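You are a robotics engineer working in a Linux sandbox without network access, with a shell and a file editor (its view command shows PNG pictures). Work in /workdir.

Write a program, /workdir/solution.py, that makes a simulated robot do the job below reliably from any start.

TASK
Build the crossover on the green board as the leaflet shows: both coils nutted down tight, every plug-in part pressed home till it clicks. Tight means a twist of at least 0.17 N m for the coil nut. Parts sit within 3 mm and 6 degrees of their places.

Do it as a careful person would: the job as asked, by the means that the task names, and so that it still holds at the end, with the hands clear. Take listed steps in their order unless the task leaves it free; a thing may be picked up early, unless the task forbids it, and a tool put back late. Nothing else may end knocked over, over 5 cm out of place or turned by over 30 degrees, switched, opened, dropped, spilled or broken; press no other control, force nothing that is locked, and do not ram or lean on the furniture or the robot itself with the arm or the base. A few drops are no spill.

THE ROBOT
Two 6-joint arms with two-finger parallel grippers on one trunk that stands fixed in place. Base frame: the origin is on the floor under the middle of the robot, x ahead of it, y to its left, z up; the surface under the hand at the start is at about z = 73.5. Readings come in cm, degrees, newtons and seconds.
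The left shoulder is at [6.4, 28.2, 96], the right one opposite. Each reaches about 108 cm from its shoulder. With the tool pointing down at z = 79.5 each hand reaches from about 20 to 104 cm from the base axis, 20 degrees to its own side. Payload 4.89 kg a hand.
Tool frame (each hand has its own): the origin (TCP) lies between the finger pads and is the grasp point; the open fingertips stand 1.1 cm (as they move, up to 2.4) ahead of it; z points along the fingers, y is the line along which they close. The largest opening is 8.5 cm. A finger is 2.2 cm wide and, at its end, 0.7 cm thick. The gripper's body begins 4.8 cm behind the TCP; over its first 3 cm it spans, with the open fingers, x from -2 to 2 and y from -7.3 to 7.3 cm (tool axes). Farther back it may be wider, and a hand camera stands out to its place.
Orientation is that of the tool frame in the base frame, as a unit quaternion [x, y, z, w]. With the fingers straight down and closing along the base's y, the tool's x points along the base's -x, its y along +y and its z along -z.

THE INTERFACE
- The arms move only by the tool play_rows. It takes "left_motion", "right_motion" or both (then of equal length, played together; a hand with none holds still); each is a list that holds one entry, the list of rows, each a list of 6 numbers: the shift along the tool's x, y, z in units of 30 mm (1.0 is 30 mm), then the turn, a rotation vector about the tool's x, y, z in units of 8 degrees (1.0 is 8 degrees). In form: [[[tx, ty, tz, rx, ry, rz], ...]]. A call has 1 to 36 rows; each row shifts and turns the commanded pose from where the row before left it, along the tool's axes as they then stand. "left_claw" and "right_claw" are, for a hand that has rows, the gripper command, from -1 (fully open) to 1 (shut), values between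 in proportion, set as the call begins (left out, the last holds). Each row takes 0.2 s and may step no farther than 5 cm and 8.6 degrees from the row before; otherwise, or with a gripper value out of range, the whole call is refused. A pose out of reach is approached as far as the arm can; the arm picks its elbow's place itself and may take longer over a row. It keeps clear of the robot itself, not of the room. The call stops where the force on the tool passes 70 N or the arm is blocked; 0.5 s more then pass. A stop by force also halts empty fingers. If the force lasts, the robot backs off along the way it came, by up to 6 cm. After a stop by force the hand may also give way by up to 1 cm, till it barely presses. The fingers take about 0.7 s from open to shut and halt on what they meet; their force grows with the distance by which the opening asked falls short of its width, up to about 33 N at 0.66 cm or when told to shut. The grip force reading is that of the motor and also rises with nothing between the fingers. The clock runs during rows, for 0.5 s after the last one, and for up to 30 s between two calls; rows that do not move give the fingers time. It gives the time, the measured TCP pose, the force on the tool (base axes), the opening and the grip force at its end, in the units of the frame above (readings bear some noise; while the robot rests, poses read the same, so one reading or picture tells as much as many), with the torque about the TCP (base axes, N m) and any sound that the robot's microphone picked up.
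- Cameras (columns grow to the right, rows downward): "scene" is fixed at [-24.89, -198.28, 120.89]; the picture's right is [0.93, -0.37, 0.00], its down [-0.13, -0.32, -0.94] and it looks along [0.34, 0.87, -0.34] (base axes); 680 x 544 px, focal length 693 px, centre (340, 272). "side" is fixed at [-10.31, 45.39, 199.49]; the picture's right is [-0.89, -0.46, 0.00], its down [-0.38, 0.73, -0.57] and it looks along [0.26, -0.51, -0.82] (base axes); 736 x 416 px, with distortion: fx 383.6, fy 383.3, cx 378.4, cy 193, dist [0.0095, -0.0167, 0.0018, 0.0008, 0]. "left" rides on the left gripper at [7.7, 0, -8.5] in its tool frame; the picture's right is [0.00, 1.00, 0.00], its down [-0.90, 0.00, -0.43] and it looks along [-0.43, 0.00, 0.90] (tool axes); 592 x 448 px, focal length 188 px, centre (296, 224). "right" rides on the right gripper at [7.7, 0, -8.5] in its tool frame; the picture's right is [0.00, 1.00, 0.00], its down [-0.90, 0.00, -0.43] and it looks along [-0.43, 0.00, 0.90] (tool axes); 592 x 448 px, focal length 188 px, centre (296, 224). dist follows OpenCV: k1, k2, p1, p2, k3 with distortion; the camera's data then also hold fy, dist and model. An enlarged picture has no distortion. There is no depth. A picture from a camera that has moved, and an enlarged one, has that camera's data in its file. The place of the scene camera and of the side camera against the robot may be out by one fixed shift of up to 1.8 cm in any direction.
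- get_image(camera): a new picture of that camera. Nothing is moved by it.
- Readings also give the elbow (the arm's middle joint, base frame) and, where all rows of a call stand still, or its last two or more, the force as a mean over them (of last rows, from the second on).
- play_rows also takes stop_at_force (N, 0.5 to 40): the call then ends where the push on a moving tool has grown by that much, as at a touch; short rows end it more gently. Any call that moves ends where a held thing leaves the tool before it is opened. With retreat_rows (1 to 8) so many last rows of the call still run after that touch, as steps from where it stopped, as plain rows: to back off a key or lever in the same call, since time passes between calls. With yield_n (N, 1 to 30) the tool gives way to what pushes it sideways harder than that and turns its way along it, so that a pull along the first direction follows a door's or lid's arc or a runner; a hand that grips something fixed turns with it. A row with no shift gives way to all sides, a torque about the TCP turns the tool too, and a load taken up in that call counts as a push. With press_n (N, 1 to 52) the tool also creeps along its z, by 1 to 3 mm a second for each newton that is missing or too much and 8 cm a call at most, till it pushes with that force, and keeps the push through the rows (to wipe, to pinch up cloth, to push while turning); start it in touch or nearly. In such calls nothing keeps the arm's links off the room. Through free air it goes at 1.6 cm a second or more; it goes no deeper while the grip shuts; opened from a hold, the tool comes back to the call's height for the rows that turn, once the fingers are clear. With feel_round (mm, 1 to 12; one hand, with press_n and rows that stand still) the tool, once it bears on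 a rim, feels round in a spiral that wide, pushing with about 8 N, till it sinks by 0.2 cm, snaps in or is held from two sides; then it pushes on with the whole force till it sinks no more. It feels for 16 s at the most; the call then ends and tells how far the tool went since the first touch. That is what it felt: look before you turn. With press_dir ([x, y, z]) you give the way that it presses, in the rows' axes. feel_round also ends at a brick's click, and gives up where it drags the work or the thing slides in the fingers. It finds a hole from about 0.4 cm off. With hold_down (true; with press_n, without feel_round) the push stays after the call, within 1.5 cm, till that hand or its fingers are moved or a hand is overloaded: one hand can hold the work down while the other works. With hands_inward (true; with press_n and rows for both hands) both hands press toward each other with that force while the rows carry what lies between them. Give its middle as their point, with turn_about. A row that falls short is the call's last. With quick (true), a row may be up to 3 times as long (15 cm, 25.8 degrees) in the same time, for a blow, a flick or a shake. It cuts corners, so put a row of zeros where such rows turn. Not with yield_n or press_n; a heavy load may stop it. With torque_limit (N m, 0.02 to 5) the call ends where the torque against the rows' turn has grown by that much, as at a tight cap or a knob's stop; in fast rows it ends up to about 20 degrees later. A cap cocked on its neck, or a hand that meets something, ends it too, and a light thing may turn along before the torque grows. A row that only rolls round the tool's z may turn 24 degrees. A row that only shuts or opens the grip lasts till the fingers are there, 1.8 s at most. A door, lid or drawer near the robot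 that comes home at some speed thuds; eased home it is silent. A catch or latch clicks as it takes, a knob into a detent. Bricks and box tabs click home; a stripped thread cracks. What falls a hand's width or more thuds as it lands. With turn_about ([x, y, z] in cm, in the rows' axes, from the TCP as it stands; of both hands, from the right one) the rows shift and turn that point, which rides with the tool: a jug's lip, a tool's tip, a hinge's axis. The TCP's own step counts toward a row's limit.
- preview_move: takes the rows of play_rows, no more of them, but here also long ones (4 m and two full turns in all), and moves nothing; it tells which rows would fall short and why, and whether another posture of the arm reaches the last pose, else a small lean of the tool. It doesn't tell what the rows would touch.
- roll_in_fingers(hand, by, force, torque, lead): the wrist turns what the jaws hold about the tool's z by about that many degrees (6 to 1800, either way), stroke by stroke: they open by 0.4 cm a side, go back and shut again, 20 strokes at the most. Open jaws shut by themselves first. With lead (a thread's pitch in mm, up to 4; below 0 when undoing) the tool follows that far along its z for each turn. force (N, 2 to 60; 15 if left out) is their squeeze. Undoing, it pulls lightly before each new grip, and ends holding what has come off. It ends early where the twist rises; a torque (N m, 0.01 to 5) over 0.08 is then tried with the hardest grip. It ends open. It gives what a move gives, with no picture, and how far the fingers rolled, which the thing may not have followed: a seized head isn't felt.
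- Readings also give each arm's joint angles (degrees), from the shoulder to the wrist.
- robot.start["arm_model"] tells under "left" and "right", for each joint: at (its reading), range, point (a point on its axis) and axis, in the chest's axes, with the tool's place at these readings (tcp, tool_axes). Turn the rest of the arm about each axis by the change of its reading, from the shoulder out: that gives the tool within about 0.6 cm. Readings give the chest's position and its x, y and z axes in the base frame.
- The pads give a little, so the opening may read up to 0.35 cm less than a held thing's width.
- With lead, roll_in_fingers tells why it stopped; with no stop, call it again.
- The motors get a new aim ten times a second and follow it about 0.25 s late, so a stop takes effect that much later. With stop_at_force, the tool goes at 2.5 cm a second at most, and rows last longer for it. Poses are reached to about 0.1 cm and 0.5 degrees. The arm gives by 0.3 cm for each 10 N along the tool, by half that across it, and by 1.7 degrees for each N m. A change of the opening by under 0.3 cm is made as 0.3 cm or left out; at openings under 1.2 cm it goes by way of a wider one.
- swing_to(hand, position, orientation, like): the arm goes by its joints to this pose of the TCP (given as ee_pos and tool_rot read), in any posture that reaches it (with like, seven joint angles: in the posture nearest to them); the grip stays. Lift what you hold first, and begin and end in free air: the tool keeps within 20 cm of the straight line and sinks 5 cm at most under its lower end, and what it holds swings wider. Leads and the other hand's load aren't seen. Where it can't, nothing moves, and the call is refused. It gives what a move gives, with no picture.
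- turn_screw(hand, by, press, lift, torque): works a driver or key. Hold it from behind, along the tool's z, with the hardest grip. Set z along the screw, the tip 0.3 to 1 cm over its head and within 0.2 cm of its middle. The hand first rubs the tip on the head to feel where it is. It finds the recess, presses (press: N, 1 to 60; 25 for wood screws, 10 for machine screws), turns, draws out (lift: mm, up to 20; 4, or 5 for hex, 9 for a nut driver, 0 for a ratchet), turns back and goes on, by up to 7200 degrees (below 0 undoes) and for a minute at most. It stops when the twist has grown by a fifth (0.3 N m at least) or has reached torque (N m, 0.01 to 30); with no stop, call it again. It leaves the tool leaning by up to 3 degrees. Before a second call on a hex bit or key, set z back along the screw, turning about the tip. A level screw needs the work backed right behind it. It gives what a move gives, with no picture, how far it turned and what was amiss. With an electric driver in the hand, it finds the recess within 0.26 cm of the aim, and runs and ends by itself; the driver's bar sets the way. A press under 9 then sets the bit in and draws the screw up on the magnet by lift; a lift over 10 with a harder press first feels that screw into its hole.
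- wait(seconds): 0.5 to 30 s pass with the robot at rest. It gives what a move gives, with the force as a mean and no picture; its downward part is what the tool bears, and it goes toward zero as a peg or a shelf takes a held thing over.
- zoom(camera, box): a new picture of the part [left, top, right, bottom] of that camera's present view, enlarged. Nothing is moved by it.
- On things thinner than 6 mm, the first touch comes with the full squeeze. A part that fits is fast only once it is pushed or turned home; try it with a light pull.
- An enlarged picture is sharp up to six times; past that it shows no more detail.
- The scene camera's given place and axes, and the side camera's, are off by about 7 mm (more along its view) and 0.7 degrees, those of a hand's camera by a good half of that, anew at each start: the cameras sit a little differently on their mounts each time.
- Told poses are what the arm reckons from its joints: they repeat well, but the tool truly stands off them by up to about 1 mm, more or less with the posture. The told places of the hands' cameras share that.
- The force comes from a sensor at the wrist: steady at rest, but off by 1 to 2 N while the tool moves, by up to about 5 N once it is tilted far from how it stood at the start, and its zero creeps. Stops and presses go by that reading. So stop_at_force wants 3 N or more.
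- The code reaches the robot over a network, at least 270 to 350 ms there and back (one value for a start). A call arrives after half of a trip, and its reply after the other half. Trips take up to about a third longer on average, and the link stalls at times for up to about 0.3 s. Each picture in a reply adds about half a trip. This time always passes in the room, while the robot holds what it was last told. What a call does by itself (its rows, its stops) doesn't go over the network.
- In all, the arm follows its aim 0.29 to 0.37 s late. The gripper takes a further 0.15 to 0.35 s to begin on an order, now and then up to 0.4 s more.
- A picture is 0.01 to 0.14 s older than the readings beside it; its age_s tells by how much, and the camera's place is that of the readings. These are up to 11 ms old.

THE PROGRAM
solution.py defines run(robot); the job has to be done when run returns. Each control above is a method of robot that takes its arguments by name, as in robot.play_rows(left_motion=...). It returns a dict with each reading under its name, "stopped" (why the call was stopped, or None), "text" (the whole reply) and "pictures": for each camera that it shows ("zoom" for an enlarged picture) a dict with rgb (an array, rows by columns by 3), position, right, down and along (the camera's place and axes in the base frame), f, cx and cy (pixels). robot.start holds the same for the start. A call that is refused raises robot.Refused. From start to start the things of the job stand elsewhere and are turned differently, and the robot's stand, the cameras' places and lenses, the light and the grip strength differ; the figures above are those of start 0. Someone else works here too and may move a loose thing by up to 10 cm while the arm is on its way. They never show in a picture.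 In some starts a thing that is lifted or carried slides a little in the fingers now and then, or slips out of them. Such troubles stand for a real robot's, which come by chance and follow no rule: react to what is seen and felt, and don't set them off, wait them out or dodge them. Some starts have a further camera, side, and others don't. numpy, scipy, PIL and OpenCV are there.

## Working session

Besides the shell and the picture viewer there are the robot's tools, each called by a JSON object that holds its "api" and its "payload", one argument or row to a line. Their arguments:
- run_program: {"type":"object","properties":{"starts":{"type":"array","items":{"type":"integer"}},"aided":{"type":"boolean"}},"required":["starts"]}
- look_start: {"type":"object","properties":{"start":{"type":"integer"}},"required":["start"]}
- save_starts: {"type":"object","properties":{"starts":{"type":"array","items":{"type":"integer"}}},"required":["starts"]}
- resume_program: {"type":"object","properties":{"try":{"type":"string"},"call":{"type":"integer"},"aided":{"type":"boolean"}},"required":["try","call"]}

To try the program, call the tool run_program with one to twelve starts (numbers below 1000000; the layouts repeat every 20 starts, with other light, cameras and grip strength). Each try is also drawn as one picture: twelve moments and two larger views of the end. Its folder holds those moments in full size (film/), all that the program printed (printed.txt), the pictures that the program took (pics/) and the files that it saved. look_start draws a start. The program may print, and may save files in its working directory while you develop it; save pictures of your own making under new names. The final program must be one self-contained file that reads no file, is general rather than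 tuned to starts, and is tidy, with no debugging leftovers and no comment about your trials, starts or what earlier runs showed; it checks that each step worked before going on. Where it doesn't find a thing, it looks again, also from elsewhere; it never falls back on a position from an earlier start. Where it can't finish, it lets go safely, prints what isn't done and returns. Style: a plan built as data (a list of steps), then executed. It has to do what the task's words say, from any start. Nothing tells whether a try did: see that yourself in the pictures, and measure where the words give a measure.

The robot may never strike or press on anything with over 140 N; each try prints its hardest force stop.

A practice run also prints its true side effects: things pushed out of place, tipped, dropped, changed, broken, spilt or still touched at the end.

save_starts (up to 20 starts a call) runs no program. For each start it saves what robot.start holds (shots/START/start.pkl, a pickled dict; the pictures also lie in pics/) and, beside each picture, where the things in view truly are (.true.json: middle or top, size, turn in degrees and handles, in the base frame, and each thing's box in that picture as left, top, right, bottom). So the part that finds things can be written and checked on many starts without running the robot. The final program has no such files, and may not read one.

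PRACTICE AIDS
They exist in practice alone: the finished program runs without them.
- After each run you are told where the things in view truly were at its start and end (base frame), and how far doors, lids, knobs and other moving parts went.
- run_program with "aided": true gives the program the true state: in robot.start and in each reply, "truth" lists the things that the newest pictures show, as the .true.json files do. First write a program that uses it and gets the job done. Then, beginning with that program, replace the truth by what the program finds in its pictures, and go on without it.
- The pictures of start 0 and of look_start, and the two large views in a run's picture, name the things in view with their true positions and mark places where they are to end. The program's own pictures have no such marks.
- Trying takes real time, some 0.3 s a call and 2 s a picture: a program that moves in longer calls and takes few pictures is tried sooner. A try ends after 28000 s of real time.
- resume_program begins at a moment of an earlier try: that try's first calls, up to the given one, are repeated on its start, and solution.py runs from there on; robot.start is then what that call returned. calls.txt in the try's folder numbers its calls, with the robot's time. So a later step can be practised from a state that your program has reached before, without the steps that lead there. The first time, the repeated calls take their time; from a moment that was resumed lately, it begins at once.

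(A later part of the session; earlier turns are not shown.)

```bash
cd /workdir && cat src/b_board.py src/c_fit.py
```

```text
# ---------------------------------------------------------------- finding the board

def shades(rgb, grey):
    """Hue (degrees), saturation and value, such that the given grey is neutral and of value 1."""
    return np.moveaxis(cv2.cvtColor((rgb / grey).astype(np.float32), cv2.COLOR_RGB2HSV), -1, 0)


def slab(view, colour, size):
    """A rough frame on top of the slab of this colour and size in a wide view, or None."""
    cell = 0.2
    level = pose([view.eye[0] + 5, view.eye[1], TABLE_Z + size[2]])
    rgb, points, seen = view.from_above(level, (35, 50), cell)
    mask = ndimage.binary_closing(seen & (likeness(colour, rgb, view.grey) > 0.5))
    labels, count = ndimage.label(ndimage.binary_opening(ndimage.binary_fill_holes(mask), iterations=4))
    best, frame = 0.5 * size[0] * size[1], None
    for label in range(1, count + 1):
        patch = points[labels == label][:, :2].astype(np.float32)
        middle, sides, angle = cv2.minAreaRect(patch)
        area = len(patch) * cell ** 2
        if area > best and np.all(np.sort(sides) < 1.3 * np.sort(size[:2])):
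            yaw = angle if (sides[0] < sides[1]) == (size[0] < size[1]) else angle + 90
            best, frame = area, pose([*middle, level[2, 3]], turn("z", (yaw + 90) % 180 - 90))
    return frame


def board_print(cell):
    """The white outlines and the sockets of the board, as seen from above."""
    half = np.array(BOARD_SIZE[:2]) / 2 - 0.6
    x, y = np.meshgrid(*(np.arange(-h, h + cell / 2, cell) for h in half), indexing="ij")
    ink = np.zeros(x.shape, np.float32)
    for kind, (u, v) in PLACES.values():
        if kind.bore:
            gap = np.hypot(x - u, y - v) - kind.size[0] / 2
        else:
            gap = np.maximum(abs(x - u) - kind.size[1] / 2, abs(y - v) - kind.size[0] / 2)
        ink[abs(gap - 0.125) < 0.07] = 1
    for u, v, _ in SOCKETS:
        ink[abs(np.hypot(x - u, y - v) - 0.29) < 0.09] = 1
    return cv2.GaussianBlur(ink, (0, 0), 0.15 / cell), half


def match_print(view, frame, yaws, heights, reach):
    """The frame near the given one at which the board's print fits the view best."""
    cell = 0.08
    template, half = board_print(cell)
    margin = round(reach / cell) * cell
    best = (0.3, None)
    for yaw, height in product(yaws, heights):
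        turned = frame @ pose(height * UP, turn("z", yaw))
        red = view.from_above(turned, half + margin, cell)[0][..., 0]
        ink = cv2.morphologyEx(red, cv2.MORPH_TOPHAT, np.ones((7, 7), np.uint8))
        ink = cv2.GaussianBlur(ink, (0, 0), 0.15 / cell)
        _, score, _, (column, row) = cv2.minMaxLoc(cv2.matchTemplate(ink, template, cv2.TM_CCOEFF_NORMED))
        if score > best[0]:
            best = (score, turned @ pose([row * cell - margin, column * cell - margin, 0]))
    return best[1]


def socket_pixels(view, frame):
    """The middles of the socket rings that show near their places: {number: pixel}."""
    angles = np.linspace(0, 2 * np.pi, 32, endpoint=False)
    spokes = np.stack([np.cos(angles), np.sin(angles), np.zeros(32)], -1)
    design = np.column_stack([spokes[:, :2], np.ones(32)])
    shifts = np.array([(a, b, 0) for a in np.linspace(-0.4, 0.4, 17) for b in np.linspace(-0.4, 0.4, 17)])
    radii = np.linspace(0.26, 0.48, 23)

    def red(points):
        return view.sample(view.project(apply(frame, points)))[..., 0]

    found = {}
    for number, socket in enumerate(SOCKETS):
        if not view.holds(view.project(apply(frame, socket)), 15):
            continue
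        ring, hole = (red(socket + shifts[:, None] + radius * spokes) for radius in (0.29, 0.1))
        middle = socket + shifts[np.argmax(np.percentile(ring, 25, axis=1) - hole.mean(1))]
        for _ in range(2):
            fall = np.clip(-np.diff(red(middle + spokes[:, None] * radii[:, None])), 0, None) ** 2
            fall *= abs(np.arange(22) - fall.argmax(1)[:, None]) < 6
            rim = fall @ (radii[1:] + radii[:-1]) / 2 / (fall.sum(1) + 1e-9)
            circle = least_squares(lambda c: design @ c - rim, [0, 0, SOCKET_RADIUS], loss="cauchy", f_scale=0.015)
            middle = middle + [*circle.x[:2], 0]
        if np.median(abs(circle.fun)) < 0.015 and abs(circle.x[2] - SOCKET_RADIUS) < 0.05:
            found[number] = view.project(apply(frame, middle))
    return found


def adjust(sightings, frame):
    """The camera's error on its mount and the board's frame that explain the sockets seen."""
    def board(x):
        return frame @ pose(x[6:9], turn("z", np.degrees(x[9])))

    def misses(x):
        pixels = [view.project(apply(board(x), SOCKETS[list(found)]), nudged(view.camera, x[:6]))
                  - list(found.values()) for view, found in sightings]
        means = [miss.mean(0) for miss in pixels]
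        # The arm's own error shifts a whole picture, so the mean miss counts once only.
        return np.concatenate([(miss - mean).ravel() / 0.15 for miss, mean in zip(pixels, means)]
                              + [mean / 0.5 for mean in means]
                              + [x[:3] / [0.4, 0.4, 0.8], x[3:6] / np.radians(0.5)])

    solution = least_squares(misses, np.zeros(10), loss="soft_l1")
    return solution.x[:6], board(solution.x), float(np.sqrt(np.mean(solution.fun ** 2)))


def calibrate(arm, frame):
    """Look at the board from several sides; sets the arm's mount error, returns the board's frame."""
    sightings = []
    stations = [(0, 0, 30), (0, -18, 23), (0, 22, 27), (75, 20, 26), (80, -10, 22),
                (-80, -10, 22), (-75, 20, 26), (0, 5, 20)]
    for yaw, pitch, distance in stations:
        sight = turn("z", yaw) @ turn("y", pitch) @ unit(np.array([0.15, 0, -1]))
        view = arm.look_from(frame[:3, 3] - distance * sight, frame[:3, 3], 33, yaw, pitch)
        seen = frame if sightings else match_print(view, frame, np.r_[-8:9:2, 172:189:2], [-1.5, 0, 1.5], 6.0)
        if seen is not None:
            seen = match_print(view, seen, [-1, 0, 1], np.linspace(-2.5, 2.5, 11), 2.5)
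        found = socket_pixels(view, seen) if seen is not None else {}
        if len(found) >= 6:
            frame = frame if sightings else pose([*seen[:2, 3], frame[2, 3]], seen[:3, :3])
            sightings.append((view, found))
    if len(sightings) < 4:
        raise Failed("the board's sockets were not seen")
    error, frame, scatter = adjust(sightings, frame)
    if scatter > 3:
        raise Failed("the views of the board do not agree")
    arm.mount_error = arm.mount_error + error
    return frame


# ---------------------------------------------------------------- fitting a part's edges

ROUNDING = 0.15
RIM, CREASE, PIN = 0, 1, 2


def behind_box(points, eye, middle, half):
    """For which points the way to the eye leads through a box that lies along the axes."""
    way = eye - points
    way = np.where(abs(way) < 1e-9, 1e-9, way)
    near, far = np.sort([(middle + sign * np.asarray(half) - points) / way for sign in (-1, 1)], axis=0)
    return np.maximum(near.max(1), 0) < np.minimum(far.min(1), 1)


def box_edges(kind, eye):
    """Points on the edges of a plug-in part that show from the eye: (points, directions, sorts)."""
    half = np.array(kind.size) / 2
    runs = []
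    for axis, a, b in product(range(3), (-1, 1), (-1, 1)):
        along, first, second = np.roll(np.eye(3), -axis, axis=0) * np.array([[1], [a], [b]])
        core = (first + second) * (half - ROUNDING)
        facing = sum(normal @ (eye - core) > 0 for normal in (first, second))
        if facing:
            out = unit(first + second) if facing == 2 else unit(np.cross(along, eye - core))
            steps = np.linspace(-1, 1, int(np.clip(8 * half[axis], 5, 24))) * (half[axis] - 0.2)
            runs.append((core + ROUNDING * out * np.sign(out @ (first + second)) + np.outer(steps, along),
                         along, CREASE if facing == 2 else RIM))
    for end, side in product((-1, 1), (-1, 1)) if kind.pitch else ():
        root = np.array([end * kind.pitch / 2, 0, -half[2]])
        out = side * unit(np.cross(UP, eye - root))
        points = root + PIN_RADIUS * out - np.outer(np.linspace(0.12, 0.62, 5), UP)
        runs.append((points[~behind_box(points, eye, 0, half + 0.03)], UP, PIN))
    return (np.concatenate([points for points, _, _ in runs]),
            np.concatenate([np.tile(along, (len(points), 1)) for points, along, _ in runs]),
            np.concatenate([np.full(len(points), sort) for points, _, sort in runs]))


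def round_edges(kind, eye):
    """The same for a coil or a nut: its two rims and the mouth of its hole."""
    angles = np.linspace(0, 2 * np.pi, 48, endpoint=False)
    spokes = np.stack([np.cos(angles), np.sin(angles), np.zeros(48)], -1)
    radius, face = kind.size[0] / 2, UP * np.sign(eye[2]) * kind.size[2] / 2
    front = spokes @ eye > radius + 0.1 * np.linalg.norm(eye)
    rays = np.concatenate([spokes, spokes[front], spokes[::3]])
    points = np.concatenate([face + radius * spokes, radius * spokes[front] - face, face + kind.bore / 2 * spokes[::3]])
    sorts = np.r_[np.where(front, CREASE, RIM), np.full(front.sum(), RIM), np.full(16, PIN)]
    return points, np.cross(UP, rays), sorts


def seen_edges(kind, frame, view, window, screens):
    """Search across each edge of the part for the nearest sharp change of colour.

    Screens are boxes (pose, half sizes) that may hide the part.  Gives the edge points (in the
    part's frame), their sorts, the picture's normals there (scaled to measure cm), the pixels
    found and the contrast there.
    """
    eye = apply(np.linalg.inv(frame), view.eye)
    points, directions, sorts = (round_edges if kind.bore else box_edges)(kind, eye)
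    world = apply(frame, points)
    keep = view.holds(view.project(world), 3)
    for box, half in screens:
        inverse = np.linalg.inv(box)
        keep &= ~behind_box(apply(inverse, world), apply(inverse, view.eye), 0, half)
    if not keep.any():
        return None
    points, directions, sorts, world = points[keep], directions[keep], sorts[keep], world[keep]
    pixels = view.project(world)
    along = unit(view.project(apply(frame, points + 0.01 * directions)) - pixels)
    normals = along[:, ::-1] * [1, -1]
    scale = view.focal / ((frame[:3, 3] - view.eye) @ view.camera[:3, 2])
    pace = max(0.015 * scale, 0.7)
    count = int(np.ceil(window * scale / pace)) + 3
    offsets = np.arange(-count, count + 1) * pace
    lines = pixels[:, None] + offsets[:, None] * normals[:, None]
    profile = np.mean([view.sample(lines + k * pace * along[:, None]) for k in (-3, -1.5, 0, 1.5, 3)], axis=0)
    profile = ndimage.gaussian_filter1d(profile, 0.8, axis=1)
    change = profile[:, 4:] - profile[:, :-4]
    tint = change - change.mean(2, keepdims=True)
    contrast = np.sqrt((change ** 2).mean(2) + 3 * (tint ** 2).mean(2))
    peaks = (contrast[:, 1:-1] >= contrast[:, :-2]) & (contrast[:, 1:-1] > contrast[:, 2:])
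    nearness = np.exp(-(offsets[3:-3] / (window * scale)) ** 2)
    best = 1 + np.argmax(peaks * np.sqrt(contrast[:, 1:-1]) * nearness, axis=1)
    before, peak, after = (contrast[np.arange(len(best)), best + k] for k in (-1, 0, 1))
    fine = np.clip(0.5 * (before - after) / np.minimum(before - 2 * peak + after, -1e-6), -0.5, 0.5)
    found = pixels + (offsets[2:-2][best] + fine * pace)[:, None] * normals
    return points, sorts, normals / scale, found, peak * peaks.any(1)


def fit_edges(kind, frame, views, leeway, windows=(0.3, 0.2, 0.12, 0.07), screens=(), pins=True):
    """Refine a part's pose; leeway (6 numbers, its own axes) tells how far it is likely to be off.

    Returns the pose and the share of the body's rim and of the pins (or hole) that the views bear out.
    """
    guess = frame
    for window in windows:
        seen = [(view, *edges) for view in views if (edges := seen_edges(kind, frame, view, window, screens))]
        if not seen:
            return frame, 0.0, 0.0
        sorts = np.concatenate([entry[2] for entry in seen])
        contrast = np.concatenate([entry[5] for entry in seen])

        def misses(trial):
            return np.concatenate([((view.project(apply(trial, points)) - found) * normals).sum(1)
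                                   for view, points, _, normals, found, _ in seen])

        trust = np.array([1.0, 0.1, 0.5 * pins])[sorts] * np.clip(contrast / 20, 0, 1) ** 2 / 0.05 ** 2
        slopes = np.column_stack([(misses(nudged(frame, step)) - misses(frame)) / 1e-4 for step in 1e-4 * np.eye(6)])
        stiffness = np.diag(1 / np.asarray(leeway, float) ** 2)
        for _ in range(6):
            miss = misses(frame)
            weighted = slopes.T * trust / (1 + (miss / (0.25 * window)) ** 2)
            frame = nudged(frame, -np.linalg.solve(weighted @ slopes + stiffness,
                                                   weighted @ miss + stiffness @ difference(guess, frame)))
    borne = np.exp(-(misses(frame) / 0.06) ** 2) * np.clip(contrast / 14, 0, 1) ** 2
    return frame, *(borne[sorts == sort].sum() / max((sorts == sort).sum(), 12) for sort in (RIM, PIN))
```

```bash
cd /workdir && cat src/d_find.py src/e_grasp.py
```

```text
# ---------------------------------------------------------------- finding the parts

def ramp(values, zero, one):
    return np.clip((values - zero) / (one - zero), 0, 1)


def likeness(colour, rgb, grey):
    """How much each pixel is of the colour, from 0 to 1."""
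    hue, saturation, value = shades(rgb, grey)
    if colour == "black":
        return np.maximum(ramp(value, 0.85, 0.55) * ramp(saturation, 0.6, 0.4), likeness("copper", rgb, grey))
    if colour == "white":
        warm = ramp((rgb[..., 0] / grey[0] - rgb[..., 2] / grey[2]) / (value + 0.01), 0.01, 0.05)
        return warm * ramp(saturation, 0.3, 0.2) * ramp(value, 0.9, 1.1)
    middle, width, least = {"red": (-1, 11, 0.3), "orange": (18, 10, 0.3), "copper": (17, 14, 0.4),
                            "wood": (29, 8, 0.3), "yellow": (43, 13, 0.2), "green": (135, 45, 0.13),
                            "blue": (217, 22, 0.3)}[colour]
    off = abs((hue - middle + 180) % 360 - 180)
    return ramp(off, width, width - 3) * ramp(saturation, 0.7 * least, 1.2 * least) * ramp(value, 0.08, 0.2)


def blobs(kind, view, ground):
    """Places where the view shows a blob of the kind's colour and about its size, clearest first."""
    cell = 0.2
    middle = view.on_level(np.array(view.rgb.shape[1::-1]) / 2, TABLE_Z)
    rgb, points, seen = view.from_above(pose(middle + UP * min(kind.size)), (28, 42), cell)
    match = likeness(kind.colour, rgb, view.grey) * seen
    radius = np.sqrt(np.prod(sorted(kind.size)[1:])) / 2 / cell
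    strength = ndimage.gaussian_filter(match, 0.6 * radius) - 0.8 * ndimage.gaussian_filter(match, 1.8 * radius)
    peaks = (strength == ndimage.maximum_filter(strength, int(2 * radius))) & (strength > 0.17)
    return [point for point in points[peaks][np.argsort(-strength[peaks])] if ground(point) is not None]


def face_matches(kind, views, middle, sides, reach):
    """Where a level face with these sides fits best near the middle: [(score, frame)], best first."""
    cell = 0.1
    margin = max(sides) / 2 + 0.4
    x, y = np.meshgrid(*[np.arange(-round(margin / cell), round(margin / cell) + 1) * cell] * 2, indexing="ij")
    gap = np.hypot(x, y) - sides[0] / 2 if kind.bore else np.maximum(abs(x) - sides[0] / 2, abs(y) - sides[1] / 2)
    rim = np.exp(-(gap / 0.15) ** 2)
    kernels = [rim * slope ** 2 / rim.sum() for slope in np.gradient(gap, cell)] + [(gap < -0.15) / (gap < -0.15).sum()]
    matches = []
    for yaw in [0] if kind.bore else range(0, 180, 8):
        frame = pose(middle, turn("z", yaw))
        score = 0
        for view in views:
            rgb, points, _ = view.from_above(frame, [reach + margin] * 2, cell)
            layers = [np.minimum(np.linalg.norm(slope, axis=2) / 22, 1) for slope in np.gradient(rgb, axis=(0, 1))]
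            layers.append(likeness(kind.colour, rgb, view.grey))
            across, along, inside = (cv2.matchTemplate(np.float32(layer), np.float32(kernel), cv2.TM_CCORR)
                                     for layer, kernel in zip(layers, kernels))
            score = score + (across + along) * (0.3 + inside) / len(views)
        row, column = np.unravel_index(score.argmax(), score.shape)
        matches.append((score.max(), pose(points[row + len(x) // 2, column + len(x) // 2], frame[:3, :3])))
    return sorted(matches, key=lambda match: -match[0])


def colour_share(kind, frame, views):
    """How much of the part's middle has its colour, in the view that shows it best."""
    grid = np.stack(np.meshgrid(*[np.linspace(-0.3, 0.3, 5)] * 3), -1).reshape(25, 5, 3) * kind.size
    return max(likeness(kind.colour, view.sample(view.project(apply(frame, grid))), view.grey).mean() for view in views)


def copper_share(kind, frame, views):
    """How much of a coil's side is wound with copper, in the view that shows it best."""
    shares = []
    for view in views:
        front = unit(apply(np.linalg.inv(frame), view.eye) * [1, 1, 0]) * (kind.size[0] / 2 - 0.2)
        side = np.array([turn("z", angle) @ front for angle in range(-40, 41, 10)])[:, None] + np.outer([-0.5, 0], UP)
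        shares.append(likeness("copper", view.sample(view.project(apply(frame, side))), view.grey).mean())
    return max(shares)


def locate(kind, views, near, ground, reach=2.0, screens=()):
    """The pose of a part of this kind near a point, with a mark from 0 to 1; it may lie on any side."""
    rests = [np.eye(3)] if kind.bore else [turn("x", 90), turn("x", 180), turn("y", 90)]
    leeway = [0.6, 0.6, 0.6] + ([0.05, 0.05, 0.01] if kind.bore else [0.25, 0.25, 0.25])
    guesses = []
    for rest in rests:
        extent = abs(rest) @ kind.size
        for rise in (0.0, 0.7):
            matches = face_matches(kind, views, [*near[:2], ground + extent[2] + rise], extent[:2], reach)
            guesses += [(score, face @ pose(-extent[2] / 2 * UP, rest)) for score, face in matches[:1]]
    guesses = [frame for _, frame in sorted(guesses, key=lambda guess: -guess[0])]
    fits = [fit_edges(kind, frame, views, leeway, screens=screens, pins=bool(kind.bore)) for frame in guesses[:4]]
    best = max(fits, key=lambda fit: fit[1])
    if kind.pitch:
        for _ in range(2 if len(views) > 1 and best[1] < 0.85 else 0):
            tilted = [best[0] @ pose(axes=turn(axis, angle)) for axis in "xyz" for angle in (-17, 17)]
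            best = max([best] + [fit_edges(kind, frame, views, leeway, screens=screens, pins=False) for frame in tilted],
                       key=lambda fit: fit[1])
        ways = range(0, 360, 90 if kind.size[0] == kind.size[2] else 180)
        best = max((fit_edges(kind, best[0] @ pose(axes=turn("y", way)), views, leeway, (0.12, 0.08, 0.06), screens)
                    for way in ways), key=lambda fit: fit[1] + fit[2])
    frame, rim, pins = best
    mark = (0.7 * rim + 0.3 * pins) * ramp(colour_share(kind, frame, views), 0.1, 0.5)
    return frame, mark


# ---------------------------------------------------------------- choosing a grasp

FINGER_WIDTH, FINGER_THICKNESS = 2.2, 0.7


@dataclass
class Grasp:
    tool: np.ndarray    # the tool's pose
    width: float        # of the part between the pads
    opening: float      # of the fingers on their way down


def block(frame, middle, size):
    """A box, as (pose, half sizes)."""
    return frame @ pose(middle), np.array(size, float) / 2


def part_blocks(kind, frame):
    if kind.bore:
        across = [0.93 * kind.size[0], 0.39 * kind.size[0], kind.size[2]]
        return [block(frame @ pose(axes=turn("z", angle)), (0, 0, 0), across) for angle in (0, 45, 90, 135)]
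    pin = (2 * PIN_RADIUS, 2 * PIN_RADIUS, PIN_LENGTH)
    return [block(frame, (0, 0, 0), kind.size)] + [
        block(frame, (end * kind.pitch / 2, 0, -(kind.size[2] + PIN_LENGTH) / 2), pin) for end in (-1, 1)]


def slab_blocks(top, size, skirt):
    """A slab with its skirt and the two tabs by which it is bolted to the table."""
    foot = top @ pose(-size[2] * UP)
    blocks = [block(foot, (0, 0, size[2] / 2), size),
              block(foot, (0, 0, 0.25), (size[0] + 2 * skirt, size[1] + 2 * skirt, 0.5))]
    for side in (-1, 1):
        tab = side * (size[1] / 2 + skirt + 1.1)
        blocks += [block(foot, (0, tab, 0.15), (2.4, 2.2, 0.3)), block(foot, (0, tab, 0.35), (1.0, 1.0, 0.7))]
    return blocks


def finger_blocks(tool, opening):
    tip = fingertip(opening)
    return [block(tool, (0, side * (opening / 2 + 0.75), tip - 3), (FINGER_WIDTH + 0.2, 1.4, 6.2)) for side in (-1, 1)]


def hand_points(width, opening):
    """Points of the room that the gripper takes while it shuts on that width, in the tool's frame."""
    tip, inner, outer = fingertip(width), width / 2 + 0.05, opening / 2 + FINGER_THICKNESS
    grids = [(np.linspace(-1.1, 1.1, 7), np.linspace(inner, outer, 4), tip - np.array([0, 0.4, 0.8, 1.5, 2.5])),
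             (np.linspace(-0.8, 0.8, 5), [outer + 0.7], tip - np.array([1.0, 1.7, 2.5, 3.3])),
             (np.linspace(-1.9, 1.9, 5), np.linspace(inner, outer + 2.5, 4), tip - np.array([4.5, 6.0, 7.5])),
             ([-4.0, 4.0], [0.0, 2.0], [-9.0, -12.0, -15.0]), ([7.0, 9.5], [0.0, 1.5], [-7.0, -10.0])]
    points = np.concatenate([np.array(list(product(*grid))) for grid in grids])
    return np.concatenate([points, points * [1, -1, 1]])


def room(points, blocks):
    """The least distance from the points to the boxes; below 0 where one lies inside."""
    frames, halves = (np.array(values) for values in zip(*blocks))
    out = abs((points[None] - frames[:, None, :3, 3]) @ frames[:, :3, :3]) - halves[:, None]
    return float(np.min(np.linalg.norm(np.maximum(out, 0), axis=2) + np.minimum(out.max(2), 0)))


def tool_axes(closing, pointing):
    """Axes with these y and z, turned so that the camera is on the robot's side of the hand."""
    closing = closing * (1 if np.cross(closing, pointing)[0] <= 0 else -1)
    return np.column_stack([np.cross(closing, pointing), closing, pointing])


def corners(kind, frame):
    """The outermost points of a part."""
    return np.concatenate([apply(box, np.array(list(product((-1, 1), repeat=3))) * half)
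                           for box, half in part_blocks(kind, frame)])


def best_grasp(arm, kind, frame, options, blocks, table):
    """The roomiest grasp among (axes, middle between the pads, width, merit), or None."""
    near = [box for box in blocks if room(frame[None, :3, 3], [box]) < 12] + [block(pose(), (0, 0, table - 50), (500, 500, 100))]
    best, best_mark = None, -np.inf
    for axes, middle, width, merit in options:
        body = np.array(list(product((-0.5, 0.5), repeat=3))) * kind.size @ frame[:3, :3].T @ axes[:, 2]
        deepest = min(np.ptp(body) - (0.2 if np.ptp(body) < 2.5 else 0.5), 2.4)
        for depth, margin in product(np.arange(deepest, 0.54, -0.15), (0.6, 0.4, 0.25)):
            tool = pose(middle + (body.min() + depth - fingertip(width)) * axes[:, 2], axes)
            mark = merit + 0.6 * min(depth, 1.2) + 0.1 * depth + 0.7 * margin
            if mark + 0.8 <= best_mark or not arm.reaches(tool, 0.3):
                continue
            points = apply(tool, hand_points(width, width + 2 * margin))
            clear = room(points, near[:-1]) if near[:-1] else 1.0
            mark += 2.0 * min(clear, 0.4)
            if clear > 0.12 and room(points, near[-1:]) > 0.17 and mark > best_mark:
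                best, best_mark = Grasp(tool, width, width + 2 * margin), mark
    return best


def round_grasps(kind, frame):
    """From above, across an upright coil or nut."""
    if abs(frame[2, 2]) < 0.9:
        return []
    pointing = -frame[:3, 2] * np.sign(frame[2, 2])
    return [(tool_axes(unit(np.cross(pointing, attitude(yaw)[:, 0])), pointing), frame[:3, 3], kind.size[0], -abs(yaw) / 900)
            for yaw in sorted(range(-90, 91, 15), key=abs)]


def end_grasps(kind, frame):
    """By the ends of a plug-in part that lies on its side, leaving its top free for the other hand."""
    if abs(frame[2, 1]) < 0.82:
        return []
    axes = tool_axes(frame[:3, 0], -frame[:3, 1] * np.sign(frame[2, 1]))
    covers = (1.4, 1.1, 1.8, 0.8, 2.2) if has_room_between(kind) else (1.0, 0.8, 1.15)
    return [(axes, apply(frame, (cover - FINGER_WIDTH / 2 - kind.size[2] / 2) * UP), kind.size[0], -0.3 * abs(cover - covers[0]))
            for cover in covers]


def has_room_between(kind):
    """Whether a finger fits between the two that hold the part by its ends."""
    return kind.size[0] > FINGER_WIDTH + 1.2


def any_grasps(kind, frame):
    """Across any two level sides of the body, just to move the part."""
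    options = []
    for axis in range(3 if kind.pitch > FINGER_WIDTH + 1.0 else 2):
        closing = frame[:3, axis]
        if abs(closing[2]) < 0.45:
            steepest = max((frame[:3, other] for other in range(3) if other != axis), key=lambda way: abs(way[2]))
            for pointing, merit in ((-steepest * np.sign(steepest[2]), 0.1), (unit(closing[2] * closing - UP), 0.0)):
                axes = tool_axes(closing, pointing)
                options += [(axes, frame[:3, 3] + shift * axes[:, 0], kind.size[axis], merit - 0.2 * axis - 0.3 * abs(shift))
                            for shift in ((0,) if axis == 2 or kind.bore else (0, -0.5, 0.5, -1, 1))]
    return options
```

```bash
cd /workdir && ls && wc -l dev.py e*.py d1.py t*.py data.py && cat dev.py && cat d1.py
```

```text
ba0.py
ba1.py
core.py
d1.py
data.py
dev.py
e1.py
e2.py
e3.py
e4.py
fits.pkl
g1.py
g2.py
g3.py
mk.sh
mont.py
pics
runs
shots
solution.py
src
start0
t1.py
t2.py
t3.py
t4.py
t5.py
t6.py
v
x0.pkl
   49 dev.py
   26 e1.py
   40 e2.py
   22 e3.py
   28 e4.py
   37 d1.py
   27 t1.py
   18 t2.py
   24 t3.py
   14 t4.py
   27 t5.py
   30 t6.py
   29 data.py
  371 total
import numpy as np, cv2
from scipy.spatial.transform import Rotation as R
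DOWN = R.from_quat([0,1,0,0])
class Bot:
    def __init__(s, robot):
        s.r = robot; s.last = robot.start
    def note(s, r):
        if 'left_ee_pos' in r: s.last = r
        return r
    def pose(s, h):
        return np.array(s.last[h+'_ee_pos'],float), R.from_quat(s.last[h+'_tool_rot'])
    def rows(s, h, p, rot, step=4.0, turn=8.0, n=None):
        p0, r0 = s.pose(h)
        rv = (r0.inv()*rot).as_rotvec()
        n = n or max(1, int(np.ceil(max(np.linalg.norm(np.array(p)-p0)/step, np.degrees(np.linalg.norm(rv))/turn))))
        out=[]
        for i in range(n):
            ri = r0*R.from_rotvec(rv*i/n)
            out.append(list(ri.inv().apply((np.array(p)-p0)/n)/3)+list(np.degrees(rv)/n/8))
        return [[float(x) for x in o] for o in out]
    def go(s, h, p, rot=None, claw=None, step=4.0, still=0, **kw):
        rot = rot if rot is not None else s.pose(h)[1]
        rows = s.rows(h,p,rot,step)+[[0.]*6]*still
        a = {h+'_motion':[rows]}
        if claw is not None: a[h+'_claw']=claw
        return s.note(s.r.play_rows(**a, **kw))
    def grip(s,h,width):
        c = float(np.clip(1-2*width/8.5,-1,1))
        return s.note(s.r.play_rows(**{h+'_motion':[[[0.]*6]], h+'_claw':c}))
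    def swing(s,h,p,rot,**kw):
        return s.note(s.r.swing_to(hand=h,position=[float(x) for x in p],orientation=[float(x) for x in rot.as_quat()],**kw))
    def cam(s,h):
        p,r = s.pose(h)
        return dict(position=p+r.apply([7.7,0,-8.5]), right=r.apply([0,1,0]), down=r.apply([-.9026,0,-.4305]), along=r.apply([-.4305,0,.9026]), f=s.r.start['pictures'][h]['f'],cx=296.,cy=224.)
    def zoom_at(s,h,P,z=6):
        c=s.cam(h); d=np.array(P)-c['position']
        u=c['cx']+c['f']*d@c['right']/(d@c['along']); v=c['cy']+c['f']*d@c['down']/(d@c['along'])
        w,hh=592/z,448/z
        l=np.clip(u-w/2,0,592-w); t=np.clip(v-hh/2,0,448-hh)
        return s.r.zoom(camera=h,box=[float(l),float(t),float(l+w),float(t+hh)])
    def show(s,h,tag=''):
        r=s.last
        print(tag,h,r[h+'_ee_pos'],r[h+'_tool_rot'],'F',r[h+'_wrist_force'],'T',r[h+'_torque'],'w',r[h+'_gripper_width'],r[h+'_grasp_force'],r['stopped'],'|',[l for l in r['text'].split('\n') if not l.startswith(('left_','right_','chest','time'))])
def tip(w): return 2.4-(5.69-np.sqrt(5.715**2-(w/2-0.55)**2))
def yawed(a): return R.from_euler('z',a,degrees=True)*DOWN
def frame(x,z):
    x=np.array(x,float);z=np.array(z,float);x/=np.linalg.norm(x);z/=np.linalg.norm(z)
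    return R.from_matrix(np.column_stack([x,np.cross(z,x),z]))
def truth(r,name): return [t for t in r['truth'] if name in t['name']]


import pickle,time
def run(robot):
    arms={s:Arm(robot,s) for s in ('left','right')}
    out={'cal':{},'close':[],'survey':[],'board':{}}
    global adjust
    adj=adjust
    def spy(s,f):
        r=adj(s,f); out['cal'][cur]=(s,f); print(cur,[len(x[1]) for x in s],r[0][:3].round(2),np.degrees(r[0][3:]).round(2),r[1][:3,3].round(2),round(heading(r[1][:,0]),2),round(r[2],2)); return r
    adjust=spy
    th=robot.start['truth']; out['truth']=th
    L,Rr=arms['left'],arms['right']
    park=lambda a:a.go(pose([45,a.outward*50,102],DOWN))
    park(Rr)
    v=L.look_from(np.array([48,8,114.]),[58,0,75],200); out['wide']=v
    f=slab(v,"green",BOARD_SIZE); print(f[:3,3].round(1),heading(f[:,0]))
    for a in (L,Rr):
        cur=a.side
        f=calibrate(a,f); out['board'][cur]=f
        for dy in ((10,35) if a is L else (-8,-33)):
            p=f[:3,3]+[-4,dy,-1.6]
            out['survey'].append((cur,a.look_from(p+[-3,0,40],p,62,0,-8)))
        for t in th:
            if any(k in t['name'] for k in (('copper','coil nut') if a is L else ('capac','resis','link'))):
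                p=np.array(t['centre'])+np.r_[np.random.randn(2)*.3,0]; p[2]=74.3
                vs=[a.look_from(p+d,p,12) for d in ([-7,-9,22],[-4,0,22],[-7,9,22])]
                out['close'].append((t,p,vs))
        park(a)
    for v in [out['wide']]+[x[1] for x in out['survey']]+[v for c in out['close'] for v in c[2]]+[x[0] for c in out['cal'].values() for x in c[0]]:
        v.rgb=v.rgb.astype(np.uint8)
    def plain(o):
        if isinstance(o,View): return dict(_v=1,**o.__dict__)
        if isinstance(o,dict): return {k:plain(v) for k,v in o.items()}
        if isinstance(o,(list,tuple)): return [plain(v) for v in o]
        return o
    pickle.dump(plain(out),open('data.pkl','wb'))
```

```bash
cd /workdir && cat data.py t5.py t6.py && ls runs | head -50 && cat shots/0/pics/000_side.true.json | head -60
```

```text
import pickle,glob,os
from core import *
def _un(o):
    if isinstance(o,dict) and '_v' in o:
        v=View.__new__(View); v.__dict__.update({k:x for k,x in o.items() if k!='_v'}); v.rgb=v.rgb.astype(np.float32); return v
    if isinstance(o,dict): return {k:_un(v) for k,v in o.items()}
    if isinstance(o,list): return [_un(v) for v in o]
    return o
def load(f): return _un(pickle.load(open(f,'rb')))
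def files(): return sorted(glob.glob('/workdir/runs/*/data.pkl'),key=lambda f:int(f.split('start')[1].split('/')[0]))
def num(f): return int(f.split('start')[1].split('/')[0])
def sheet(ims,cols,sc=1,name='v/a.png'):
    o=[cv2.resize(np.clip(i,0,255).astype(np.uint8),None,fx=sc,fy=sc,interpolation=cv2.INTER_AREA) for i in ims]
    while len(o)%cols: o.append(np.zeros_like(o[0]))
    cv2.imwrite(name,np.vstack([np.hstack(o[i:i+cols]) for i in range(0,len(o),cols)])[:,:,::-1])
KINDS={'large copper coil':LARGE_COIL,'small copper coil':SMALL_COIL,'coil nut':NUT,'power resistor':RESISTOR,'large capacitor':LARGE_CAPACITOR,'medium capacitor':MEDIUM_CAPACITOR,'small capacitor':SMALL_CAPACITOR,'link plug':LINK}
def true_frames(t):
    k=KINDS[t['name']]
    out=[]
    for sg in ((1,-1) if k.pitch else (1,)):
        Rm=turn('z',t['yaw'])@turn('x',sg*t['tilt'])
        out.append(pose(np.array(t['centre'])+(Rm[:,2]*PIN_LENGTH/2 if k.pitch else 0),Rm))
    return k,out
def draw(view,kind,frame,im=None):
    im=view.rgb.copy() if im is None else im
    P,_,S=(round_edges if kind.bore else box_edges)(kind,apply(np.linalg.inv(frame),view.eye))
    for p,s in zip(view.project(apply(frame,P)),S):
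        cv2.circle(im,tuple(int(round(x*8)) for x in p),14,[(255,0,255),(0,255,255),(0,200,0)][s],-1,cv2.LINE_AA,3)
    return im
from data import *
import time,collections
np.set_printoptions(precision=2,suppress=True,linewidth=170)
fits=pickle.load(open('fits.pkl','rb'))
t0=time.time(); good=collections.defaultdict(list); bad=collections.defaultdict(list)
for f in files():
    d=load(f); B=d['board']['right']; n=num(f)
    vs=[v for s,v in d['survey'] if s=='right']
    H=slab(vs[1],'wood',HOLDER.size)
    H2,a,_=fit_edges(HOLDER,H@pose([0,0,-.8]),vs,[1,1,.05,.005,.005,.05],(.8,.4,.2,.12))
    print(n,'holder',(H[:3,3]-B[:3,3]),H2[:3,3]-B[:3,3],round(heading(H2[:,0]),1),round(a,2))
    def ground(p):
        q=p-B[:3,3]
        return 73.5 if -30<q[0]<20 and abs(q[1])<56 else None
    for k in set(KINDS.values()):
        T=[fits[(n,i)] for i,c in enumerate(d['close']) if KINDS[c[0]['name']] is k]; got=[0]*len(T); er=[0]*len(T)
        for s,v in d['survey']:
            if (s=='left')!=bool(k.bore): continue
            for p in blobs(k,v,ground)[:5]:
                F,m=locate(k,[v],p,73.5,1.0)
                e=[np.linalg.norm(F[:2,3]-t[:2,3]) for t in T]; j=int(np.argmin(e))
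                if e[j]<1.2:
                    if m>got[j]: got[j]=m; er[j]=e[j]
                else: bad[k.name].append((round(float(m),2),n,tuple((F[:2,3]-B[:2,3]).round().tolist())))
        good[k.name]+=[(round(float(g),2),n,round(float(e),2)) for g,e in zip(got,er)]
for k in good: print(k,sorted(good[k])[:3],'maxerr',max(g[2] for g in good[k]),'| false',len(bad[k]),sorted(bad[k])[::-1][:3])
print(time.time()-t0)
from data import *
import json,types,time
fits=pickle.load(open('fits.pkl','rb'))
fit_by={}
for f in files():
    for i,c in enumerate(load(f)['close']): fit_by[(num(f),tuple(c[0]['centre']))]=fits[(num(f),i)]
BC={0:(62.5,7),1:(52.5,-3),2:(52.5,2),3:(62.5,2),4:(67.5,7),5:(67.5,-3),6:(52.5,-8),7:(67.5,12),8:(72.5,2),9:(57.5,7),10:(67.5,2),11:(72.5,12),12:(72.5,2),13:(62.5,2),14:(72.5,12),15:(67.5,-3),16:(67.5,-3),17:(67.5,2),18:(72.5,7),19:(62.5,-8)}
t0=time.time()
for s in range(20):
    st=pickle.load(open(f'shots/{s}/start.pkl','rb')); rb=types.SimpleNamespace(start=st); A={h:Arm(rb,h) for h in('left','right')}
    al=json.load(open(f'shots/{s}/pics/000_right.true.json'))['things']; th=[t for t in al if t['name'] in KINDS]
    B=pose([*BC[s],75.1]); fixed=slab_blocks(B,BOARD_SIZE,.6)+slab_blocks(B@pose([-1,-28.5,0]),HOLDER.size,0)
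    fr=[]
    for t in th:
        k,Fs=true_frames(t); F=fit_by.get((s,tuple(t['centre'])),Fs[0]); fr.append((k,F))
    for i,(k,F) in enumerate(fr):
        bl=fixed+[b for j,(k2,F2) in enumerate(fr) if j!=i for b in part_blocks(k2,F2)]
        arm=A['left' if k.bore else 'right']
        g=best_grasp(arm,k,F,(round_grasps if k.bore else end_grasps)(k,F),bl,73.5)
        if g is None:
            g2=best_grasp(arm,k,F,any_grasps(k,F),bl,73.5)
            print(s,k.name,(F[:2,3]-BC[s]).round(1),th[i]['yaw'],th[i]['tilt'],'NO DIRECT; relay:',g2 and (g2.width,round(g2.opening-g2.width,2)))
        else:
            cl=room(apply(g.tool,hand_points(g.width,g.opening)),bl); dep=k.size[1 if k.pitch else 2]/2+(g.tool[:3,3]+fingertip(g.width)*g.tool[:3,2]-F[:3,3])@g.tool[:3,2]
            if cl<.3 or g.opening-g.width<.7 or dep<.85: print(s,k.name,(F[:2,3]-BC[s]).round(1),'tight clear',round(cl,2),'margin',round((g.opening-g.width)/2,2),'depth',round(dep,2))
        for l in al:
            if l['name']=='leaflet':
                L=pose(l['centre'],turn('z',l['yaw']+90)); q=apply(np.linalg.inv(L),corners(k,F))
                if abs(q[:,1]).min()<21 and -9.65-q[:,0].max()<2.5: print('    ',s,k.name,'leaflet gap',round(-9.65-q[:,0].max(),1))
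print(time.time()-t0)
002_start0
003_start0
004_start0
005_start0
006_start0
007_start0
007_start1
008_start10
008_start13
008_start15
008_start16
008_start18
008_start2
008_start3
008_start4
008_start6
008_start7
008_start8
008_start9
{"time_s": 0.0, "things": [{"name": "large copper coil", "centre": [47.0, 44.0, 74.9], "size": [5.4, 5.4, 2.8], "yaw": 177.0, "tilt": 0, "foot_top_z": [73.5, 76.3], "box": [210, 354, 223, 363]}, {"name": "small copper coil", "centre": [67.0, 31.5, 74.5], "size": [4.0, 4.0, 2.0], "yaw": -60.0, "tilt": 0, "foot_top_z": [73.5, 75.5], "box": [192, 284, 207, 295]}, {"name": "large capacitor", "centre": [71.8, -8.6, 74.9], "size": [4.6, 2.4, 4.2], "yaw": -42.0, "tilt": 90, "foot_top_z": [73.5, 76.4], "box": [255, 190, 267, 204]}, {"name": "medium capacitor", "centre": [45.6, -20.1, 74.4], "size": [3.6, 1.8, 3.7], "yaw": 107.0, "tilt": 90, "foot_top_z": [73.5, 75.3], "box": [327, 197, 338, 207]}, {"name": "small capacitor", "centre": [47.2, -11.0, 74.2], "size": [3.0, 1.5, 3.3], "yaw": -33.0, "tilt": 90, "foot_top_z": [73.5, 75.0], "box": [311, 212, 321, 222]}, {"name": "power resistor", "centre": [67.5, -34.3, 74.1], "size": [5.2, 1.3, 3.0], "yaw": -40.0, "tilt": 90, "foot_top_z": [73.5, 74.8], "box": [301, 152, 311, 163]}, {"name": "power resistor", "centre": [47.9, 0.9, 74.1], "size": [5.2, 1.3, 3.0], "yaw": -1.0, "tilt": 90, "foot_top_z": [73.5, 74.8], "box": [290, 235, 306, 248]}, {"name": "link plug", "centre": [60.7, -35.1, 74.1], "size": [2.4, 1.3, 3.4], "yaw": 71.0, "tilt": 90, "foot_top_z": [73.5, 74.8], "box": [315, 158, 324, 166]}, {"name": "link plug", "centre": [47.9, -25.7, 74.1], "size": [2.4, 1.3, 3.4], "yaw": 0.0, "tilt": 90, "foot_top_z": [73.5, 74.8], "box": [331, 185, 339, 194]}, {"name": "coil nut", "centre": [44.6, 9.5, 74.1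], "size": [2.5, 2.5, 1.3], "yaw": -161.0, "tilt": 0, "foot_top_z": [73.5, 74.8], "box": [287, 261, 295, 268]}, {"name": "coil nut", "centre": [55.2, 25.8, 74.1], "size": [2.5, 2.5, 1.3], "yaw": -25.0, "tilt": 0, "foot_top_z": [73.5, 74.8], "box": [234, 287, 242, 295]}, {"name": "leaflet", "centre": [86.6, -16.5, 86.8], "size": [42.0, 19.3, 26.5], "yaw": -91.0, "tilt": 0, "foot_top_z": [73.5, 100.0], "box": [169, 91, 293, 219]}, {"name": "bass port", "centre": [55.0, 61.0, 75.7], "size": [3.9, 3.9, 4.4], "yaw": -90.0, "tilt": 0, "foot_top_z": [73.5, 77.9], "box": [149, 384, 167, 400]}, {"name": "control knob", "centre": [62.5, 58.5, 74.3], "size": [2.1, 2.1, 1.6], "yaw": -90.0, "tilt": 0, "foot_top_z": [73.5, 75.1], "box": [144, 369, 155, 377]}]}
```

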